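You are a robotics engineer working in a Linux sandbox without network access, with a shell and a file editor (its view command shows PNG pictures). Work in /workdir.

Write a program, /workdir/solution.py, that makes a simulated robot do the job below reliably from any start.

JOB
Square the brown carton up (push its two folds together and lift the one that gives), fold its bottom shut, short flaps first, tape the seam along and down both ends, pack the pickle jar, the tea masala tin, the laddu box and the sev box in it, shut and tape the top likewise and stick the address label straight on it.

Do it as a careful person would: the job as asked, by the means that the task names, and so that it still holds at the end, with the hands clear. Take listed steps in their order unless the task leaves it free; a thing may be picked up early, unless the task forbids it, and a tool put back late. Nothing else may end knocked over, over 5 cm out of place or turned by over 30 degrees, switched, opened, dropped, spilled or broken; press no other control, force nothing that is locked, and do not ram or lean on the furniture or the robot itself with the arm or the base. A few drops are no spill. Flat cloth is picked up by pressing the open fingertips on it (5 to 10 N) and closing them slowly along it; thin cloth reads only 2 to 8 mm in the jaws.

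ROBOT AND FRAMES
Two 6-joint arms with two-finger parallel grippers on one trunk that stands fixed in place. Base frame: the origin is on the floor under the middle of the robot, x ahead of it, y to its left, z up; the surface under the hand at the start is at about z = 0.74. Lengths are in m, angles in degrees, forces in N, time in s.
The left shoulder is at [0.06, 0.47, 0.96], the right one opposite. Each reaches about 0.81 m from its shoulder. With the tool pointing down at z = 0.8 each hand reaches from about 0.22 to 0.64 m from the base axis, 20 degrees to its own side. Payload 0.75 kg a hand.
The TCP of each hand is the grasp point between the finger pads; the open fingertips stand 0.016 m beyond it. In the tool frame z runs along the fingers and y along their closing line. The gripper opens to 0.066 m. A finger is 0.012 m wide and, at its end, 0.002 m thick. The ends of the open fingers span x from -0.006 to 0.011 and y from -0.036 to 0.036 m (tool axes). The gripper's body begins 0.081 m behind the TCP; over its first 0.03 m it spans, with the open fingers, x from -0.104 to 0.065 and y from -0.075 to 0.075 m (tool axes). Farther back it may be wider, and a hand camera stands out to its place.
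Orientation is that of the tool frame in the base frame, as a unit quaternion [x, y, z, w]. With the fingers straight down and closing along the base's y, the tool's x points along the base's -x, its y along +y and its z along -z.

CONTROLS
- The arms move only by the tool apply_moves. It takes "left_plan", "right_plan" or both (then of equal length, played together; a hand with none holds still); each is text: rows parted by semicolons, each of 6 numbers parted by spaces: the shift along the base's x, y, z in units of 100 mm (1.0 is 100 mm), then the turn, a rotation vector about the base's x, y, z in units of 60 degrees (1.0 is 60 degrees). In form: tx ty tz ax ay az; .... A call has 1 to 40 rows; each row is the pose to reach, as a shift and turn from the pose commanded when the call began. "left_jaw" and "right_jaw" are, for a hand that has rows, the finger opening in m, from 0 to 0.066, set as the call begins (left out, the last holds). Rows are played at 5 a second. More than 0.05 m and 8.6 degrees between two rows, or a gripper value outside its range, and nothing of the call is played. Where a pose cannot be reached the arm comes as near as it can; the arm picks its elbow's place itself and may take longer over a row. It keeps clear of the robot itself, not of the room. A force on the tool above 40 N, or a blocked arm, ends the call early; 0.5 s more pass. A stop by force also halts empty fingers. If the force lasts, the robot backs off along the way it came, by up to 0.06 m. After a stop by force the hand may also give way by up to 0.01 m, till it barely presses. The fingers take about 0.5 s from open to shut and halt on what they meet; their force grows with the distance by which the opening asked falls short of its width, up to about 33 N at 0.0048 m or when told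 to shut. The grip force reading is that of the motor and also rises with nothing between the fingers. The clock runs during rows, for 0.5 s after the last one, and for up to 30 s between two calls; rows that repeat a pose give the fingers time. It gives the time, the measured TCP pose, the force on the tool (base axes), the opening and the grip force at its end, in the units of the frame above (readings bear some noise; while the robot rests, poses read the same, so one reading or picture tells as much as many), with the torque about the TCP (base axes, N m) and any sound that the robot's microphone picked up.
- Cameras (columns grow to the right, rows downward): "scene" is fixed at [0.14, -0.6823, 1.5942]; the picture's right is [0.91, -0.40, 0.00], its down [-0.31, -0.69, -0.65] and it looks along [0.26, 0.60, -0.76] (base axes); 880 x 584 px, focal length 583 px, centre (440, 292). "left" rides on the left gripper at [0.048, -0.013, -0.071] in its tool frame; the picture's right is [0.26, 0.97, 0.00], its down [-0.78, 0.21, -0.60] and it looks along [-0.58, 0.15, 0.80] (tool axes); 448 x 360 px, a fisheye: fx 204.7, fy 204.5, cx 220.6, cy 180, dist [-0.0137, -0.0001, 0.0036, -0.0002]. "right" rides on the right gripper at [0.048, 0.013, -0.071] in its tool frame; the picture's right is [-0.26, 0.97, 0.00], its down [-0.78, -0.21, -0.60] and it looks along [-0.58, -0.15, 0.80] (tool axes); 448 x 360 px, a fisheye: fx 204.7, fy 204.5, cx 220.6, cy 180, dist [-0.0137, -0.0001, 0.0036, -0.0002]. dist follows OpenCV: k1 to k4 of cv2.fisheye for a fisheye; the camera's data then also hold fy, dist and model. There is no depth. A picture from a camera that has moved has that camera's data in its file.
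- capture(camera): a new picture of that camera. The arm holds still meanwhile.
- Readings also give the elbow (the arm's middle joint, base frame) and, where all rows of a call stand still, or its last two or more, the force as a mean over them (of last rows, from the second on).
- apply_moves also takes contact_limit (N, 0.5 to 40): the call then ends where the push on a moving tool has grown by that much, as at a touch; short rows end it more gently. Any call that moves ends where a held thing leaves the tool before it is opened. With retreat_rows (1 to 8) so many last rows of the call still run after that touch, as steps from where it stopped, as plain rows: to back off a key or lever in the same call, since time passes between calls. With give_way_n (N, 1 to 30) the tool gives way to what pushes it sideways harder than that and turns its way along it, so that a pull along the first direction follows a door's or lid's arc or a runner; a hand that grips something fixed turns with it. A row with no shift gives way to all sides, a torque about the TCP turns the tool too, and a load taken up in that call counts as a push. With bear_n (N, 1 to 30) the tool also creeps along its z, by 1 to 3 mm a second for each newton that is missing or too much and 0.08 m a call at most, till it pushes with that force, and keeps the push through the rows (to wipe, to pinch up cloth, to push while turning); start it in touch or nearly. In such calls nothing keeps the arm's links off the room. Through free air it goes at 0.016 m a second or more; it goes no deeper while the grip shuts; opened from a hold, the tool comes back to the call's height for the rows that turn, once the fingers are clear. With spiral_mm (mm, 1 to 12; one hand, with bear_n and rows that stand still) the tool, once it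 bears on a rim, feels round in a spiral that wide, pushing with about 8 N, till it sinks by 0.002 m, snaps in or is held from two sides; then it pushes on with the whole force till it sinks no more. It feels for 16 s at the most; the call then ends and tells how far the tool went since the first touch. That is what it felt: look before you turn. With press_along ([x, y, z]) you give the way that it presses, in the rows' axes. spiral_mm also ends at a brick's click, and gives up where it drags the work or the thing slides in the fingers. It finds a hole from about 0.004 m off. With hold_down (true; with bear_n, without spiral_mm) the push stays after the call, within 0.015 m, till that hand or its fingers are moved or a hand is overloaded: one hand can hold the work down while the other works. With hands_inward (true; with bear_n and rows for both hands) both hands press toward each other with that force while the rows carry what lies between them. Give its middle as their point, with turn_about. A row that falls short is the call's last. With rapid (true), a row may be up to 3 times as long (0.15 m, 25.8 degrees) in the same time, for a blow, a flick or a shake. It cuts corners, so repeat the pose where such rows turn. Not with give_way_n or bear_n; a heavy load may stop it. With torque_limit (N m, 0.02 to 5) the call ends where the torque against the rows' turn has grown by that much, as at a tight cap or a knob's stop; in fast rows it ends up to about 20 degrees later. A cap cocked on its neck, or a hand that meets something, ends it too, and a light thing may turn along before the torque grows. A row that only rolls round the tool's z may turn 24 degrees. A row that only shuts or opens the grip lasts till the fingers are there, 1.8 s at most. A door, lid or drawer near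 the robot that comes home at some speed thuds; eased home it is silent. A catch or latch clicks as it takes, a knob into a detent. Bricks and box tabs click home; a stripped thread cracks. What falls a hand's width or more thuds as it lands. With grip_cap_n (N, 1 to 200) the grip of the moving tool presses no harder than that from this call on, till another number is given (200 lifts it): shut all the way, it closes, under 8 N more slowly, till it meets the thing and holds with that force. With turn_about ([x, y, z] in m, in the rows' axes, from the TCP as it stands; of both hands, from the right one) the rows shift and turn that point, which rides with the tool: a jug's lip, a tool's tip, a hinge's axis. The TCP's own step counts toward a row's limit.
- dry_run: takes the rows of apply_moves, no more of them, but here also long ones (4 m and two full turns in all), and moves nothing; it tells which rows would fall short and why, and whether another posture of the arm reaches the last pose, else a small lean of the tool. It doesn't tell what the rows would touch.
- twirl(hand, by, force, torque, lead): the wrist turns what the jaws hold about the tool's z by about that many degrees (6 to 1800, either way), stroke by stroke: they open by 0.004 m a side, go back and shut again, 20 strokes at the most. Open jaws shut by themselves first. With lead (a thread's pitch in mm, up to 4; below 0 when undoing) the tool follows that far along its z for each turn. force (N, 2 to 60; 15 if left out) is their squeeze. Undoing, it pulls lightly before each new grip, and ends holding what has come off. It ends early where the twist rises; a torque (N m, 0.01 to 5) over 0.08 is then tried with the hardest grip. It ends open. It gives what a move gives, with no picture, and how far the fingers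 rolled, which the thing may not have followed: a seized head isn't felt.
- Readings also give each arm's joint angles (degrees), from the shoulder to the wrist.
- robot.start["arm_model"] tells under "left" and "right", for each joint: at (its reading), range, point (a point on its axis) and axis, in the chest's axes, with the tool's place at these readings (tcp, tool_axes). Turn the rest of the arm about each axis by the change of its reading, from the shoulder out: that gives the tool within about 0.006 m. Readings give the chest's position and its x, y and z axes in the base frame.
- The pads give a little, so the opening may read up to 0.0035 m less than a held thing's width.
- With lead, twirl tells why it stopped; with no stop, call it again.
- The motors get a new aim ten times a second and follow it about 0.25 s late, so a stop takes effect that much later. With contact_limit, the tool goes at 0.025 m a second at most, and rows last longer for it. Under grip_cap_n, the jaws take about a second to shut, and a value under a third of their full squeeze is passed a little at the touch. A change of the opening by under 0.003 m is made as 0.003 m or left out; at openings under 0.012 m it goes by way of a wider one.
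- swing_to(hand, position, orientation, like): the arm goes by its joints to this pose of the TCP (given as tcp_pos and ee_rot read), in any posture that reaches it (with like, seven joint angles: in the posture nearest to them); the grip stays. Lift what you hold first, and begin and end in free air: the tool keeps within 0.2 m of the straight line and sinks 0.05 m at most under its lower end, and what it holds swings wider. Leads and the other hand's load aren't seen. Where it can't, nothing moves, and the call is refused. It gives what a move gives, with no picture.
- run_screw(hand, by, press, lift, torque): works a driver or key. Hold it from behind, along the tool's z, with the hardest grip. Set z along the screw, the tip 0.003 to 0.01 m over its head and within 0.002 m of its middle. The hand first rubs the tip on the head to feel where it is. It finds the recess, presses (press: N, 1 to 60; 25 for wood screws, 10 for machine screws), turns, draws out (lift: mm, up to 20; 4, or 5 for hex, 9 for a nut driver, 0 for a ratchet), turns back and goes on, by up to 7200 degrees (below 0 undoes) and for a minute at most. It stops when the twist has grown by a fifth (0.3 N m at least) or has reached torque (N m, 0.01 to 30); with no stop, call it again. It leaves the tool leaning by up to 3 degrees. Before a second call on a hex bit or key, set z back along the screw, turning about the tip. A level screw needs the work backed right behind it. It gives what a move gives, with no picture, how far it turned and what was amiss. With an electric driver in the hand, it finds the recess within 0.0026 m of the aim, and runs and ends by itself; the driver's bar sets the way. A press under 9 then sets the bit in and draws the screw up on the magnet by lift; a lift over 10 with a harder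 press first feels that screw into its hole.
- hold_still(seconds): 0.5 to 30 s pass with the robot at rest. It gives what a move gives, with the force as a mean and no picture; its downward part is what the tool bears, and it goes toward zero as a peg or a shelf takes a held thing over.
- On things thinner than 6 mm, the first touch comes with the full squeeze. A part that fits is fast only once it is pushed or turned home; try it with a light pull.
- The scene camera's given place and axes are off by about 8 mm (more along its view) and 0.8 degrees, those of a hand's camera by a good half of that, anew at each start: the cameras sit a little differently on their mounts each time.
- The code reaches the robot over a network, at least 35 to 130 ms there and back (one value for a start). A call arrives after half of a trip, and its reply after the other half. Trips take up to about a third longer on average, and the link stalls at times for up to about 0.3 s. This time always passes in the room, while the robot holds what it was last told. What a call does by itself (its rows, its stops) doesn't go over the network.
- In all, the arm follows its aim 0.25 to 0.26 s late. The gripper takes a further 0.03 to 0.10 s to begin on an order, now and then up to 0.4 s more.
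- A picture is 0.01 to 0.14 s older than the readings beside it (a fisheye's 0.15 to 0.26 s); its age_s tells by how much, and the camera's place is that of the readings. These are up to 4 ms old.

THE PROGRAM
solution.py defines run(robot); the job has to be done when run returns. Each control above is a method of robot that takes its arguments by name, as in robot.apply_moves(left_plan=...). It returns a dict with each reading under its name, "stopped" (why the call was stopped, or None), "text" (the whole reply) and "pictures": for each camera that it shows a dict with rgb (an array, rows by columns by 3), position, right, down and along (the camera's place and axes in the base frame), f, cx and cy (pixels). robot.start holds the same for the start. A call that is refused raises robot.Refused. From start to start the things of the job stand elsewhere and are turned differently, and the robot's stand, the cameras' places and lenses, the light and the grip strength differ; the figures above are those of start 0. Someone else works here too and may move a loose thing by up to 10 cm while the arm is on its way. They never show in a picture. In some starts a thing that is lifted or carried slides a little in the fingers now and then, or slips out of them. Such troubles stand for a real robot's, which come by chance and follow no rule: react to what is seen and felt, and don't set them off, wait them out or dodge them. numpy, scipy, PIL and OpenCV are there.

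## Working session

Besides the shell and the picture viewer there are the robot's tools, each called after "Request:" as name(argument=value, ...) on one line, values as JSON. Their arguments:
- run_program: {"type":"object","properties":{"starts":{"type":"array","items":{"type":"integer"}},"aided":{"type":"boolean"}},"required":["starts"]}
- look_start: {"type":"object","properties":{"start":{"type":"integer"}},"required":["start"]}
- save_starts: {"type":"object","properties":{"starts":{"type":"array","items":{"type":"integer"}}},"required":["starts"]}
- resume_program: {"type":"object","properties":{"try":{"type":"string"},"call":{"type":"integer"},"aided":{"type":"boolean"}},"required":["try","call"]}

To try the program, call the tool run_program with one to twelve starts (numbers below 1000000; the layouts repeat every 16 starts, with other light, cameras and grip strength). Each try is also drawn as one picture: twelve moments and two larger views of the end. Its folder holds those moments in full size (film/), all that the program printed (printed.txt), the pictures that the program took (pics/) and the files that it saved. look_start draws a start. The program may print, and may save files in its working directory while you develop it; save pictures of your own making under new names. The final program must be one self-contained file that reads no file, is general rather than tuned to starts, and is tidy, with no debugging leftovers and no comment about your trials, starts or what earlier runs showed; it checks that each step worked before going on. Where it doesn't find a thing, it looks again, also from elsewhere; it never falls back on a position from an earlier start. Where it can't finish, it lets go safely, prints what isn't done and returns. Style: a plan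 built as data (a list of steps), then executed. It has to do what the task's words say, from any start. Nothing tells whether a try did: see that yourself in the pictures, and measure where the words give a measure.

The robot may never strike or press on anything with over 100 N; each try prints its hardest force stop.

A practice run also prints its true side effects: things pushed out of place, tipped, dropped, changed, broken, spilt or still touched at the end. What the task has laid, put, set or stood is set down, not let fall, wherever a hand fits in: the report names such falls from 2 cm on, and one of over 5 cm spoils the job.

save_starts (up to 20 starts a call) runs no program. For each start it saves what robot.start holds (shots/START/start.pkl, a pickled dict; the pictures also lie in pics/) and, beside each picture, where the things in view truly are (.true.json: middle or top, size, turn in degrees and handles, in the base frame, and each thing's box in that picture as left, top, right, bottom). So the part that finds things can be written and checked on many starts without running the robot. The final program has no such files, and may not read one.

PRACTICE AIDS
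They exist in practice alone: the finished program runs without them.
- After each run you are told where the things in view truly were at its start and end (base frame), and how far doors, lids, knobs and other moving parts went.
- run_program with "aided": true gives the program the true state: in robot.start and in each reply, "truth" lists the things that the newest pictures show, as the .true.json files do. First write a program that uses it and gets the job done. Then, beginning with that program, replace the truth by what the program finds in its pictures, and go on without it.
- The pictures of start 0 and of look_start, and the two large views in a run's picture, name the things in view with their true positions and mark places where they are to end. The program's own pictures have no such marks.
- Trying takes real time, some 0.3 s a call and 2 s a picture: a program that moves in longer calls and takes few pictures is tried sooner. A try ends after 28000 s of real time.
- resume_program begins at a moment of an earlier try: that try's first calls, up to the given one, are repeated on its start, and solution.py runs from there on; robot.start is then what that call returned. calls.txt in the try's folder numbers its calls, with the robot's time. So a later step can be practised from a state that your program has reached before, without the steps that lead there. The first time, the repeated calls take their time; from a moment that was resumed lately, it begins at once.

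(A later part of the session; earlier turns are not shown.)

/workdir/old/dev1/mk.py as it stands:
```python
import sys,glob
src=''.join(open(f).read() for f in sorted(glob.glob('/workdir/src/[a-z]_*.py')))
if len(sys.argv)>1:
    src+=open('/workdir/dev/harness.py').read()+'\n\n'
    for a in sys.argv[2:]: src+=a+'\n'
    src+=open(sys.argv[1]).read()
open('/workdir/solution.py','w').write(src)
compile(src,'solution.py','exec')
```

```bash
cd /workdir; cp -r src old/src_083; ls runs | tail -15; dev/fails 83 2>&1 | head -120
```

```text
081_start4
081_start6
081_start9
082_start2
083_start1
083_start11
083_start12
083_start13
083_start14
083_start15
083_start3
083_start5
083_start6
083_start7
083_start8
# 083_start1 647 == END [469] sim 1085 real 2060
# 083_start11 685 == END [494] sim 1128 real 2067
8   [150] stopped: stopped in row 8 (right hand): the held thing left the tool; the commanded pose is now the measured one
8 !! [150] attempt 0 Slipped(a move was stopped in row 8 (right hand): the held thing left the tool) [(tape_seam, 2152 take_gun, 2103 _spied, 2721 move, 435 _play, 642)]
13   [255] stopped: stopped in row 6 (left hand): the held thing left the tool; the commanded pose is now the measured one
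13 !! [255] attempt 0 Slipped(a move was stopped in row 6 (left hand): the held thing left the tool) [(pack, 2287 _spied, 2721 move, 435 _play, 642)]
23 !! [391] attempt 0 "the long flaps dont stay folded") [(fold_long_flaps, 1950)]
23 !! [408] attempt 1 "the long flaps dont stay folded") [(fold_long_flaps, 1950)]
# 083_start12 654 == END [475] sim 1086 real 2033
# 083_start13 629 == END [459] sim 996 real 1935
# 083_start14 744 == END [551] sim 1240 real 2355
23 !! [390] attempt 0 "the long flaps dont stay folded") [(fold_long_flaps, 1950)]
25   [471] stopped: stopped in row 5 (right hand): the held thing left the tool; the commanded pose is now the measured one
25 !! [471] attempt 0 Slipped(a move was stopped in row 5 (right hand): the held thing left the tool) [(return_gun, 2080 put_gun_back, 2124 travel, 539 _spied, 2721 move,
25   [493] stopped: stopped in row 3 (right hand): the held thing left the tool; the commanded pose is now the measured one
25 !! [493] attempt 1 Slipped(a move was stopped in row 3 (right hand): the held thing left the tool) [(return_gun, 2080 put_gun_back, 2126 _spied, 2721 move, 435 _play, 
# 083_start15 587 == END [420] sim 989 real 1864
# 083_start3 632 == END [455] sim 1021 real 1979
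13 !! [224] attempt 0 "the pickle jar isnt where it was") [(pack, 2278 confirm, 1280)]
15 !! [273] attempt 0 there is no free way for the left arm) [(pack, 2288 travel, 540)]
# 083_start5 597 == END [428] sim 991 real 1895
# 083_start6 795    mv 584 ('r', [0, 0, 5, 0, 0, 1], [2, 0, 0])
26 !! [471] attempt 0 "the label isnt on the carton") [(stick_label, 2406)]
26 !! [498] attempt 1 "the address label cant be found") [(stick_label, 2402 take_label, 2340 find, 1273)]
26 !! [525] attempt 2 "the address label cant be found") [(stick_label, 2402 take_label, 2340 find, 1273)]
26 !! [552] attempt 3 "the address label cant be found") [(stick_label, 2402 take_label, 2340 find, 1273)]
26 !! [579] attempt 4 "the address label cant be found") [(stick_label, 2402 take_label, 2340 find, 1273)]
# 083_start7 585 == END [417] sim 961 real 1860
2   [61] heard thud
# 083_start8 687 == END [506] sim 1186 real 2176
6 !! [144] attempt 0 "the short flaps dont stay folded") [(fold_short_flaps, 1871)]
7 !! [180] attempt 0 "the long flaps dont stay folded") [(fold_long_flaps, 1950)]
```

```bash
cd /workdir; cat src/m_pack.py; cat src/z_plan.py
```

```text
# ---------------------------------------------------------------- packing

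# Where each of the goods stands in the carton, the level of the floor there, and how it leans to keep a finger off the wall.
BERTHS = {JAR: (-0.059, 0.034, -0.042, 0), TIN: (-0.058, -0.033, -0.042, 0),
          LADDU: (0.069, 0.0, -0.042, -12), SEV: (0.009, 0.0, -0.046, 0)}


def berth(carton, name, about_face=0):
    x, y, floor, lean = BERTHS[name]
    half = THINGS[name].parts[0].half
    return carton.pose @ Pose((x, y, floor + half[2] + half[0] * abs(cos_sin(lean)[1])), turn(Y, lean) @ turn(Z, about_face))


def is_packed(job, name):
    return (np.abs(job.carton.pose.inv() @ job.places[name].p)[:2] < (LENGTH / 2, WIDTH / 2)).all()


def set_down(job, place):
    """Lowers what the left hand holds to a place, lets go of it and draws the hand out upward."""
    name, grip = job.held["left"]
    job.move(left=place.ahead(0.02) @ grip, speed=0.06)
    if job.pose("left").p[2] > (place @ grip).p[2] + 0.03:
        raise Failure(f"something is in the way of the {name}")
    job.note_thing(name, place)
    job.move(left=(place @ grip).shifted(-0.001 * Z), speed=0.04, rest=1, free=False)
    job.move(jaws={"left": 2 * THINGS[name].parts[0].half[0] + 0.007}, rest=3, grip_cap_n=200)
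    job.note_let_go("left")
    clear = (place @ grip).ahead(-0.03)
    job.move(left=[clear, clear.shifted(0.11 * place.R[:, 2])], speed=0.08, rest=2)


def put_back(job):
    name, grip = job.held["left"]
    job.travel(left=(job.places[name] @ grip).shifted(0.09 * Z), speed=0.2, rest=2)
    set_down(job, job.places[name])


def pack(job, name):
    """Takes one of the goods by its top and sets it down in the carton."""
    body = THINGS[name].parts[0]
    keep_post(job)
    job.park("right")
    place = job.find(name)
    if is_packed(job, name):
        return

    def grip_at(pitch):
        return tool(vec(0, 0, body.half[2] - 0.014), turn(X, pitch) @ -Z, X).ahead(-0.016)

    def legs(hand, yaw, pitch, about_face):
        taken, packed = place @ Pose(R=turn(Z, yaw)) @ grip_at(pitch), berth(job.carton, name, about_face)
        return [Leg([taken.shifted(0.08 * Z), taken], 0.066, ignore=(name,)),
                Leg([packed.ahead(height) @ grip_at(pitch) for height in (0.13, 0)], 2 * body.half[0] + 0.007, WALLS + GOODS)]
    options = product(range(0, 360, 15) if body.rounding else (0, 180), range(-30, 31, 10), (0, 180))
    yaw, pitch, about_face = job.choose("left", options, legs, lambda yaw, pitch, about_face: 2e-4 * abs(pitch))
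    grip = grip_at(pitch)
    taken = legs("left", yaw, pitch, about_face)[0].poses[-1]
    job.travel(left=taken.shifted(0.06 * Z), jaws={"left": 0.066}, rest=2)
    seen = job.confirm(name)
    taken = taken.shifted(seen.p - place.p) if body.rounding else seen @ place.inv() @ taken
    job.move(left=taken.shifted(0.025 * Z), speed=0.06, rest=1)
    job.move(left=taken, speed=0.05, rest=1)
    job.move(jaws={"left": 0.0}, rest=6, free=False, grip_cap_n=20)
    if job.width("left") < 0.03:
        raise Failure(f"the {name} was missed")
    job.places[name] = taken @ grip.inv()
    job.note_held("left", name, grip, np.array([(0, y, 0, 0.036) for y in ((0,) if body.rounding else (-0.02, 0.02))]))
    job.move(left=taken.shifted(0.09 * Z), speed=0.08)
    job.travel(left=berth(job.carton, name, about_face).ahead(0.12) @ grip, speed=0.2, rest=2)
    job.confirm_carton("left")
    packed = berth(job.carton, name, about_face)
    job.move(left=packed.ahead(0.1) @ grip, speed=0.05, rest=1)
    set_down(job, packed)
    job.confirm_carton("left")


def check_packing(job):
    """Looks into the carton, and packs what isn't in it after all."""
    for _ in range(3):
        job.look()
        views = [job.peek("left", job.carton.pose.p, heading(job.carton.pose.p - shoulder("left")), 80, 0.25)]
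        fits = {name: find_thing(views, name, berth(job.carton, name)) for name in GOODS}
        missing = [name for name, (_, quality) in fits.items() if quality < 0.4]
        if not missing:
            return [job.solids.pop(name, None) for name in GOODS]
        for name in missing:
            pack(job, name)
    raise Failure("not all the goods are in the carton")


# ---------------------------------------------------------------- the label

LABEL_BALLS = np.array([(*(turn(Y, 43) @ vec(x, y, 0) - 0.057 * X), 0.02) for x in (0.04, 0.095) for y in (-0.02, 0.02)])
PULL = (vec(-0.043, 0, 0.026), vec(-0.033, 0, 0.075), vec(-0.033, 0, 0.135))


def label_grip(swing, dip, camera_up):
    """The tool's pose in the label's frame, with its pads on the end that stands out from the feeder."""
    R = turn(Y, dip)
    return tool(vec(-0.048, 0, 0), R @ turn(Z, swing) @ X, R @ Z * (swing if camera_up else -swing)).ahead(-0.016)


def label_spots(carton):
    """The places where the label lies straight on the carton's top."""
    return [carton.top @ Pose((0, across, BOARD / 2), turn(Z, about_face)) for across in (-0.02, 0.02) for about_face in (0, 180)]


def laying(spot, grip):
    """The way of the hand that lays the hanging label down, free end first, without dragging it."""
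    return [spot @ grip.shifted(vec(0.1 - np.sqrt(0.01 - height ** 2), 0, height)) for height in (0.07, 0.06, 0.05, 0.04, 0.03, 0.024)]


def label_leg(spot, grip):
    """The hand's way as it lays the label and draws its fingers off the end."""
    way = laying(spot, grip)
    return Leg([way[0], way[-1], way[-1].shifted(-0.05 * spot.R[:, 0])], 0.008, PANELS)


def take_label(job):
    """Pulls the label off its feeder, with a grip from which it can be laid on the carton."""
    place = job.find(LABEL)

    def legs(hand, spot, *form):
        grip = label_grip(*form)
        return [Leg([place @ grip.shifted(by) for by in (PULL[0], -0.035 * X, 0 * X)], 0.03, [LABEL]), label_leg(spot, grip)]

    def cost(spot, swing, dip, camera_up):
        return 1e-4 * (abs(abs(swing) - 65) + abs(dip - 30)) + 0.008 * (not camera_up)
    options = product(label_spots(job.carton), [*range(-90, -39, 5), *range(40, 91, 5)], (25, 30, 38), (True, False))
    _, swing, dip, camera_up = job.choose("right", options, legs, cost)
    grip = label_grip(swing, dip, camera_up)
    job.travel(right=place @ grip.shifted(vec(-0.035, 0, 0.015)), jaws={"right": 0.066}, rest=2)
    place = job.confirm(LABEL) if camera_up else place
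    job.move(right=[place @ grip.shifted(-back * X) for back in (0.035, 0.017)], jaws={"right": 0.03}, speed=0.04, rest=1)
    job.move(right=place @ grip, speed=0.04, rest=1)
    job.move(jaws={"right": 0.0}, rest=4, free=False)
    job.note_held("right", LABEL, grip, LABEL_BALLS)
    job.move(right=[place @ grip.shifted(by) for by in PULL], speed=0.05)


def lay_label(job):
    """Lays the label on the carton; the left hand pins it there while the right one lets go."""
    grip = job.held["right"][1]
    spot, = job.choose("right", [[spot] for spot in label_spots(job.carton)], lambda hand, spot: [label_leg(spot, grip)])
    way = laying(spot, grip)

    def pinning(heights, *form):
        return [tips_at(spot @ vec(0.04, 0, z), attitude(*form)) for z in heights]
    forms = attitudes(job.carton.top.R[:, 1], (10, 25, 40), (-40, -20, 0, 20, 40), range(0, 360, 30))
    pin = pinning((0.04, 0.008, -0.004), *job.choose("left", forms, lambda hand, *form: [Leg(pinning((0.04, 0.004), *form), 0.0, PANELS)],
                                                    beside=job.sweep("right", Leg(way[-1:], 0.008))))
    job.travel(right=way[0].shifted(0.03 * Z), rest=2)
    job.note_let_go("right")
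    job.move(right=way, speed=0.04, rest=1)
    job.travel(left=pin[0], jaws={"left": 0.0}, rest=1)
    job.move(left=pin[1], speed=0.05, rest=1)
    job.move(left=pin[2], speed=0.03, rest=2, free=False)
    loose = way[-1].shifted(0.003 * Z)
    job.move(right=loose, jaws={"right": 0.008}, rest=4, free=False)
    job.move(right=loose.shifted(-0.05 * spot.R[:, 0]), speed=0.03, free=False)
    job.back_off("right")
    job.move(left=pin[1::-1])


def label_on_carton(job):
    """Where the last look shows the label on the carton's top, or None."""
    def pose(values):
        return job.carton.top @ flat_pose(*values, BOARD / 2)

    def build(values):
        return [THINGS[LABEL].parts[-1].placed(pose(values))]
    rough = max((climb(lambda values: overlap(job.views, build(values)), (0, across, 0), (0.01, 0.01, 8)) for across in (-0.02, 0.02)),
                key=lambda result: result[1])[0]
    values, quality = fit_edges(job.views, build, rough, vec(0.005, 0.005, 4))
    LOG('  label', values, round(quality, 2))
    return pose(values) if quality > 0.35 and (np.abs(values[:2]) < (0.07, 0.05)).all() else None


def stick_label(job):
    if job.holds(LABEL) or label_on_carton(job) is None:
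        job.park("left")
        if not job.holds(LABEL):
            take_label(job)
        lay_label(job)
        job.look()
    if label_on_carton(job) is None:
        raise Failure("the label isn't on the carton")


def smooth_label(job):
    """Presses the label on from end to end, with a fingertip near each of its long edges."""
    spot = label_on_carton(job) or label_spots(job.carton)[0]

    def dabs(heights, *form):
        return [tips_at(spot @ vec(x, 0, z), attitude(*form)) for x in np.linspace(0.048, -0.048, 5) for z in heights]
    choice = (attitudes(spot.R[:, 0], range(-40, 41, 10), [0], (0, 180)), lambda hand, *form: [Leg(dabs([0.003], *form), 0.054, PANELS)],
              lambda azimuth, lean, *_: 1e-4 * abs(lean))
    hand = max(HANDS, key=lambda hand: job.ranked(hand, *choice)[0][0])
    job.park(other(hand))
    way = dabs((0.012, -0.008, 0.012), *job.choose(hand, *choice))
    job.travel(**{hand: way[0].shifted(0.02 * Z)}, jaws={hand: 0.054})
    job.move(**{hand: way + [way[-1].shifted(0.03 * Z)]}, speed=0.04)
    job.look()
    spot = label_on_carton(job)
    if spot is None or abs(wrap(heading(spot.R[:, 0]) - job.carton.yaw, 180)) > 8:
        raise Failure("the label doesn't lie straight on the carton")


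# ---------------------------------------------------------------- the plan

def close_end(end):
    return [(f"clear the place for taping the {end}", clear_station),
            (f"bring the carton to the tape gun for its {end}", bring_to_tape),
            (f"fold the {end}'s short flaps", fold_short_flaps),
            (f"fold the {end}'s long flaps", fold_long_flaps),
            (f"tape the {end}", tape_seam)]


PLAN = [("find the flat carton", calibrate),
        ("find the other things", survey),
        ("square the carton up", square_up),
        ("stand it bottom up", stand_up),
        *close_end("bottom"),
        ("tip the carton over", tip_over),
        ("stand it on its bottom", stand_up),
        ("spread the short flaps", spread_flaps, "left", "right"),
        ("spread the long flaps", spread_flaps, "far", "near"),
        *[(f"pack the {name}", pack, name) for name in GOODS],
        ("see that all is packed", check_packing),
        ("raise the long flaps", raise_flaps, "far", "near"),
        ("raise the short flaps", raise_flaps, "left", "right"),
        *close_end("top"),
        ("put the tape gun back", return_gun),
        ("stick the label on", stick_label),
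        ("press the label down", smooth_label),
        ("take the hands away", Job.park, *HANDS)]


def withdraw(job):
    """Lets go of the carton, puts back what the hands hold and takes them clear of everything."""
    job.wait(1.5)
    for hand in HANDS:
        job.sync(hand)
    for hand, (name, _) in list(job.held.items()):
        if name != LABEL and job.width(hand) < 0.012:
            job.note_let_go(hand)
            job.note_thing(name, job.places[name])
    empty = [hand for hand in HANDS if hand not in job.held]
    pinching = [hand for hand in empty if 0.0012 < job.width(hand) < 0.008]
    if empty:
        job.move(jaws={hand: 0.03 if hand in pinching else job.width(hand) + 0.012 for hand in empty}, rest=3, grip_cap_n=200)
    if pinching:
        with suppress(Failure):
            job.move(**{hand: job.goal(hand).ahead(-0.04) for hand in pinching}, speed=0.06)
    job.back_off(*HANDS)
    if "left" in job.held:
        put_back(job)
    job.park("left")
    if job.holds(GUN):
        put_gun_back(job)
    job.park("right")


def carry_out(job, step, *arguments):
    """Does a step, starting afresh if it fails. Returns what stood in the way in the end, if anything."""
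    for job.attempt in range(5):
        try:
            if job.attempt:
                withdraw(job)
                if job.carton:
                    job.look()
            step(job, *arguments)
            return None
        except Exception as failure:
            LOG(*troubled(job, failure))
            trouble = failure
    return trouble


def give_up(job, trouble, index):
    for _ in range(3):
        with suppress(Exception):
            withdraw(job)
            break
    print(f"Stopped, as {trouble}. Not done:", "; ".join(words for words, *_ in PLAN[index:]))


def run(robot):
    job = Job(robot)
    for index, (_, *step) in enumerate(PLAN):
        trouble = carry_out(job, *step)
        if trouble:
            return give_up(job, trouble, index)
    print("The carton is packed, taped and labelled.")
```

```bash
cd /workdir; grep -n "" runs/083_start6/log.txt | sed -n '/== 26/,$p' | head -70; ls runs/083_start6 runs/083_start6/pics | tail -60
```

```text
616:== 26 stick the label on [449] sim 1015 real 1957
617:  label [  0.1358   0.1312 -22.7914] 0.1
618:   mv 450 ('l', [-1, -3, 11, 0, -1, 0], [2, -1, 1])
619:  choose vantage right 0.0198 (0, 0, -150, 0) 
620:   mv 451 ('r', [1, -2, 1, 0, 2, 0], [0, 0, -2])
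621:  find [452] address label [ 442. -471.] 3.8 q0.93 0.2s err [-10. -11.] -1.2
622:  choose take_label right 0.0167 (<<run_path>.Pose object at 0x7f592a600230>, 65, 30, True) 
623:   mv 453 ('r', [0, 3, 3, 0, 0, -1], [2, -3, -3])
624:  find [454] address label [ 450. -471.] 3.0 q0.77 0.1s err [ -2. -11.] -2.0
625:   mv 455 ('r', [0, 1, -1, 0, 0, 0], [-2, 2, 1])
626:   mv 456 ('r', [0, 0, 0, 0, 0, 0], [-2, 1, 2])
627:   mv 457 ('r', [3, 0, 8, 1, -2, 0], [-3, 0, 18])
628:   mv 458 ('r', [2, -1, 0, 0, 0, 0], [-1, 1, -3])
629:  choose lay_label right 0.0167 [<<run_path>.Pose object at 0x7f592a323c50>] 
630:  choose lay_label left -0.0013 ((51.39567051188118), 25, 40, 0) <1 L0 joints [54. 65. 26. 20. 42. 85.]..[54. 66. 30. 22. 47. 88.]>
631:   mv 460 ('r', [-1, -4, -5, -1, 1, -1], [-2, -2, 1])
632:   mv 461 ('r', [-1, 1, 2, 0, 0, 0], [0, -2, 2])
633:   mv 462 ('l', [-1, 1, -9, 1, 0, 0], [2, -1, 1])
634:   mv 463 ('l', [-2, 3, -8, 1, 1, 0], [-1, 0, 2])
635:   mv 464 ('l', [0, -2, 4, 0, 0, 0], [-8, 8, 3])
636:   mv 465 ('r', [1, 0, -2, 0, 0, 0], [1, 2, -2])
637:   mv 466 ('r', [0, 0, -1, 0, 0, 0], [0, -2, 3])
638:   mv 467 ('r', [1, -1, -1, 0, 0, 0], [1, 2, -3])
639:   mv 468 ('l', [5, -2, 13, -1, -1, 0], [5, -5, -1])
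640:  choose vantage left 0.0198 (0, 0, 150, 0) 
641:  choose vantage right 0.0197 (0, 0, -150, 0) 
642:   mv 469 ('l', [2, 3, -5, 1, 1, 0], [4, -4, 1]) ('r', [1, 1, 4, 0, 1, 0], [0, 0, -2])
643:  track [471] (432 -123 -38.5 th90.0 n90 f90 l90 r90 R0) q0.65 0.2s true (431 -109 -37.7 th90.5 n90 f90 l90 r90 R0)
644:  label [  0.0771  -0.0198 -84.5476] 0.06
645:!! [471] attempt 0 Failure("the label isn't on the carton") [('stick_label', 2406)]
646:  (again)
647:   mv 473 ('l', [0, 0, 0, 0, 0, 0], [3, -3, 0]) ('r', [0, 0, 1, 0, 0, 0], [0, -2, -3])
648:   mv 474 ('l', [0, -3, 2, 0, 0, 0], [0, 0, -2]) ('r', [0, 0, -2, 0, 0, 0], [0, -1, -3])
649:   mv 475 ('l', [-3, 1, 8, 0, -1, 0], [4, -1, 1])
650:   mv 476 ('r', [-2, 1, 3, 0, 0, 0], [3, 0, 0])
651:  choose vantage left 0.0198 (0, 0, 150, 0) 
652:  choose vantage right 0.0197 (0, 0, -150, 0) 
653:   mv 477 ('l', [1, -2, -11, 1, 1, 0], [-4, 4, -1]) ('r', [-1, 0, -5, 0, 0, 0], [-3, -2, 0])
654:  track [479] (434 -123 -38.7 th90.0 n90 f90 l90 r90 R0) q0.50 0.2s true (431 -109 -37.7 th90.5 n90 f90 l90 r90 R0)
655:  label [  0.0738  -0.0971 -13.7567] 0.24
656:   mv 480 ('l', [0, 0, 11, 0, -1, 0], [3, -1, 1])
657:  choose vantage right 0.0198 (0, 0, -150, 0) 
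658:   mv 481 ('r', [-2, -1, 0, -1, 0, 0], [-4, 1, -1])
659:  find [482] address label [ 439. -516.] 63.9 q0.12 0.2s err [  2. -39.] -35.1
660:  choose vantage right 0.0198 (0, 0, -150, 0) 
661:   mv 483 ('r', [1, 1, 2, 0, 0, 0], [4, 1, 1])
662:  choose vantage right 0.0198 (0, 0, -150, 0) 
663:   mv 485 ('r', [1, -3, -4, 0, 0, 0], [-5, 0, -2])
664:  find [486] address label [ 501. -491.] 98.2 q0.25 0.8s err [-17. -75.] -15.8
665:  choose vantage right 0.0197 (0, 0, -150, 0) 
666:   mv 487 ('r', [-2, 3, 5, 0, -1, 0], [4, 0, 0])
667:  find [488] address label [ 493. -439.] -86.0 q0.25 0.2s err [  9. -46.] -10.0
668:  choose vantage right 0.0197 (0, 0, -150, 0) 
669:   mv 489 ('r', [1, -1, 2, 0, 0, 0], [4, 0, 0])
670:  choose vantage right 0.0198 (0, 0, -150, 0) 
671:   mv 491 ('r', [2, -1, -4, 0, 0, 0], [-5, -1, 0])
672:  find [492] address label [ 442. -367.] -66.8 q0.13 0.8s err [-13. -24.] 7.2
673:  choose vantage right 0.0198 (0, 0, -150, 0) 
674:   mv 493 ('r', [-2, 0, -1, 0, 0, 0], [-5, 1, -1])
675:  find [494] address label [ 416. -368.] 8.9 q0.20 0.2s err [-39. -25.] 82.9
676:  choose vantage right 0.0198 (0, 0, -150, 0) 
677:   mv 495 ('r', [1, 1, 3, 0, 0, 0], [5, 0, 0])
678:  choose vantage right 0.0192 (0, 0, -120, 0) 
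679:   mv 497 ('r', [1, -1, -6, -1, 0, 0], [-7, 0, -2])
680:  find [498] address label [ 427. -339.] -54.5 q0.08 0.8s err [-28.   4.] 19.5
681:!! [498] attempt 1 Failure("the address label can't be found") [('stick_label', 2402), ('take_label', 2340), ('find', 1273)]
682:  (again)
683:   mv 500 ('l', [0, 0, 0, 0, 0, 0], [0, -1, 0]) ('r', [0, 0, 0, 0, 0, 0], [-4, 0, -2])
684:   mv 501 ('l', [3, 0, 1, 0, -1, 0], [0, 0, -3]) ('r', [1, 3, 2, 0, 0, 0], [6, 1, 2])
685:   mv 502 ('l', [-1, -1, -1, 0, 1, 0], [0, 1, 1])
566_right.json
566_right.png
568_right.json
568_right.png
570_right.json
570_right.png
572_right.json
572_right.png
574_right.json
574_right.png
576_right.json
576_right.png
578_right.json
578_right.png
580_right.json
580_right.png
587_left.json
587_left.png
588_right.json
588_right.png
591_right.json
591_right.png
593_right.json
593_right.png
595_right.json
595_right.png
597_right.json
597_right.png
599_right.json
599_right.png
601_right.json
601_right.png
603_right.json
603_right.png
605_right.json
605_right.png
607_right.json
607_right.png
615_left.json
615_left.png
616_right.json
616_right.png
619_right.json
619_right.png
621_right.json
621_right.png
623_right.json
623_right.png
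625_right.json
625_right.png
627_right.json
627_right.png
629_right.json
629_right.png
631_right.json
631_right.png
633_right.json
633_right.png
635_right.json
635_right.png
```

```bash
cd /workdir; ls runs/083_start6/pics | grep png | sed -n '1,200p' | tr '\n' ' '; ls runs/083_start6 | grep -v state_; sed -n '445,475p' runs/083_start6/calls.txt | cut -c1-150
```

```text
000_left.png 000_right.png 000_scene.png 001_scene.png 002_right.png 006_right.png 008_right.png 010_right.png 013_right.png 015_right.png 018_right.png 020_right.png 025_left.png 027_left.png 029_left.png 032_left.png 034_left.png 037_left.png 039_left.png 042_left.png 044_left.png 046_right.png 049_right.png 051_left.png 052_right.png 087_left.png 088_right.png 098_left.png 099_right.png 102_left.png 103_right.png 112_left.png 113_right.png 116_left.png 117_right.png 126_left.png 127_right.png 130_right.png 132_right.png 134_right.png 137_right.png 143_right.png 149_right.png 152_left.png 153_right.png 162_left.png 163_right.png 165_left.png 166_right.png 172_left.png 173_right.png 176_left.png 177_right.png 194_left.png 195_right.png 197_right.png 199_right.png 205_right.png 207_right.png 227_right.png 232_right.png 235_left.png 236_right.png 238_left.png 240_right.png 247_left.png 248_right.png 250_left.png 251_right.png 259_left.png 260_right.png 262_left.png 263_right.png 272_left.png 273_right.png 275_left.png 276_right.png 281_left.png 282_right.png 285_left.png 286_right.png 291_left.png 292_right.png 295_left.png 297_left.png 304_left.png 310_left.png 312_left.png 314_left.png 321_left.png 327_left.png 329_left.png 331_left.png 337_left.png 344_left.png 346_left.png 348_left.png 354_left.png 361_left.png 363_left.png 364_right.png 366_left.png 368_left.png 369_right.png 374_left.png 375_right.png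 377_left.png 378_right.png 384_left.png 385_right.png 387_left.png 388_right.png 396_left.png 397_right.png 399_left.png 400_right.png 406_left.png 407_right.png 410_left.png 411_right.png 428_left.png 429_right.png 431_right.png 434_right.png 439_right.png 441_right.png 459_right.png 464_right.png 466_left.png 467_right.png 469_left.png 471_right.png 478_left.png 479_right.png 485_left.png 486_right.png 488_right.png 490_right.png 496_right.png 501_right.png 505_right.png 507_right.png 523_left.png 524_right.png 532_left.png 533_right.png 536_right.png 538_right.png 540_right.png 542_right.png 544_right.png 546_right.png 548_right.png 550_right.png 552_right.png 559_left.png 560_right.png 564_right.png 566_right.png 568_right.png 570_right.png 572_right.png 574_right.png 576_right.png 578_right.png 580_right.png 587_left.png 588_right.png 591_right.png 593_right.png 595_right.png 597_right.png 599_right.png 601_right.png 603_right.png 605_right.png 607_right.png 615_left.png 616_right.png 619_right.png 621_right.png 623_right.png 625_right.png 627_right.png 629_right.png 631_right.png 633_right.png 635_right.png calls.txt
film
film.png
log.pkl
log.txt
pics
printed.txt
solution.py
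v
445 1008.3 s apply_moves
446 1010.5 s apply_moves
447 1013.0 s apply_moves
448 1014.8 s apply_moves
449 1014.9 s capture
450 1018.7 s apply_moves
451 1025.5 s apply_moves
452 1025.6 s capture
453 1030.7 s apply_moves
454 1030.8 s capture
455 1032.8 s apply_moves
456 1034.2 s apply_moves
457 1036.4 s apply_moves
458 1040.5 s apply_moves
459 1046.9 s apply_moves
460 1052.7 s apply_moves
461 1055.5 s apply_moves
462 1060.1 s apply_moves
463 1061.5 s apply_moves
464 1062.9 s apply_moves
465 1064.5 s apply_moves
466 1066.9 s apply_moves
467 1068.2 s apply_moves
468 1069.4 s apply_moves
469 1077.7 s apply_moves
470 1077.8 s capture
471 1077.9 s capture
472 1080.3 s hold_still
473 1081.7 s apply_moves
474 1083.0 s apply_moves
475 1086.3 s apply_moves
```

```bash
cd /workdir/runs/083_start6; python3 -c "
from PIL import Image
names=['505_right','507_right','523_left','524_right','536_right','538_right']
W=Image.new('RGB',(448*3,720))
for i,n in enumerate(names): W.paste(Image.open('pics/'+n+'.png'),((i%3)*448,(i//3)*360))
W.save('/tmp/a.png')"; ls film
```

```text
00_0s.png
01_31s.png
02_69s.png
03_107s.png
04_169s.png
05_256s.png
06_409s.png
07_594s.png
08_778s.png
09_920s.png
10_1080s.png
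11_1242s.png
```

View /tmp/a.png

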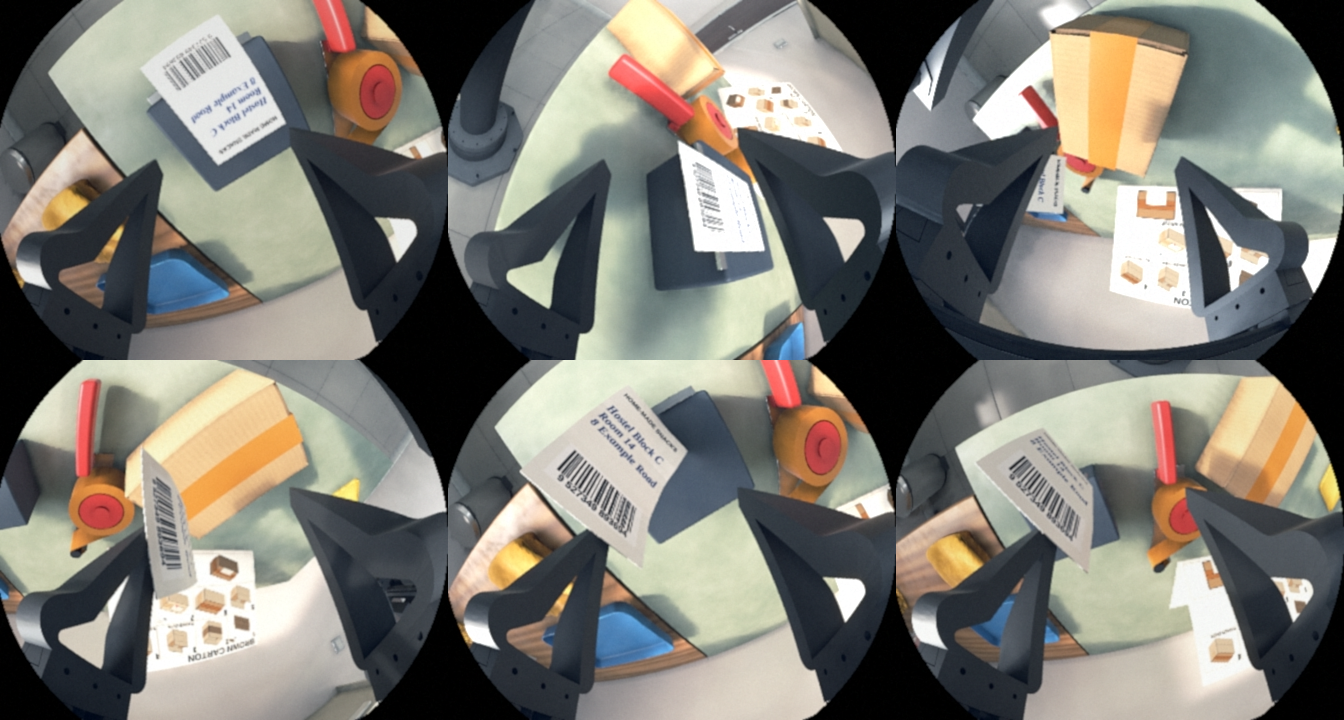

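```bash
cd /workdir; cat dev/mk.py; ls runs/083_start6/ runs/083_start6/v | head -60
```

```text
# mk.py final | mk.py [key=value ...] [file.py]   (keys: try, call, last, truth, once)
import sys,glob,re
def build(args):
    src=''.join(open(f).read() for f in sorted(glob.glob('/workdir/src/[a-z]_*.py')))
    if args==['final']: return re.sub(r'(?m)^ *LOG\(.*\n','',src)
    opt={k:(int(v) if v.isdigit() else v) for k,v in (a.split('=') for a in args if '=' in a)}
    src+=f'\n\nOPT = {opt!r}\n'+open('/workdir/dev/harness.py').read()
    for a in args:
        if a.endswith('.py'): src+='\n\n'+open(a).read()
    return src
if __name__=='__main__':
    src=build(sys.argv[1:]); compile(src,'solution.py','exec'); open('/workdir/solution.py','w').write(src)
runs/083_start6/:
calls.txt
film
film.png
log.pkl
log.txt
pics
printed.txt
solution.py
state_0.pkl
state_103.pkl
state_122.pkl
state_134.pkl
state_143.pkl
state_162.pkl
state_202.pkl
state_220.pkl
state_232.pkl
state_241.pkl
state_250.pkl
state_267.pkl
state_283.pkl
state_299.pkl
state_315.pkl
state_32.pkl
state_320.pkl
state_329.pkl
state_338.pkl
state_350.pkl
state_359.pkl
state_380.pkl
state_40.pkl
state_420.pkl
state_449.pkl
state_79.pkl
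v

runs/083_start6/v:
0001_scene.pkl
0002_right.pkl
0005_right.pkl
0007_right.pkl
0009_right.pkl
0011_right.pkl
0013_right.pkl
0015_right.pkl
0017_right.pkl
0020_left.pkl
0022_left.pkl
0024_left.pkl
0026_left.pkl
0028_left.pkl
0030_left.pkl
0032_left.pkl
0034_left.pkl
0036_findlad.pkl
0036_findpic.pkl
0036_findsev.pkl
0036_findtea.pkl
0036_left.pkl
```

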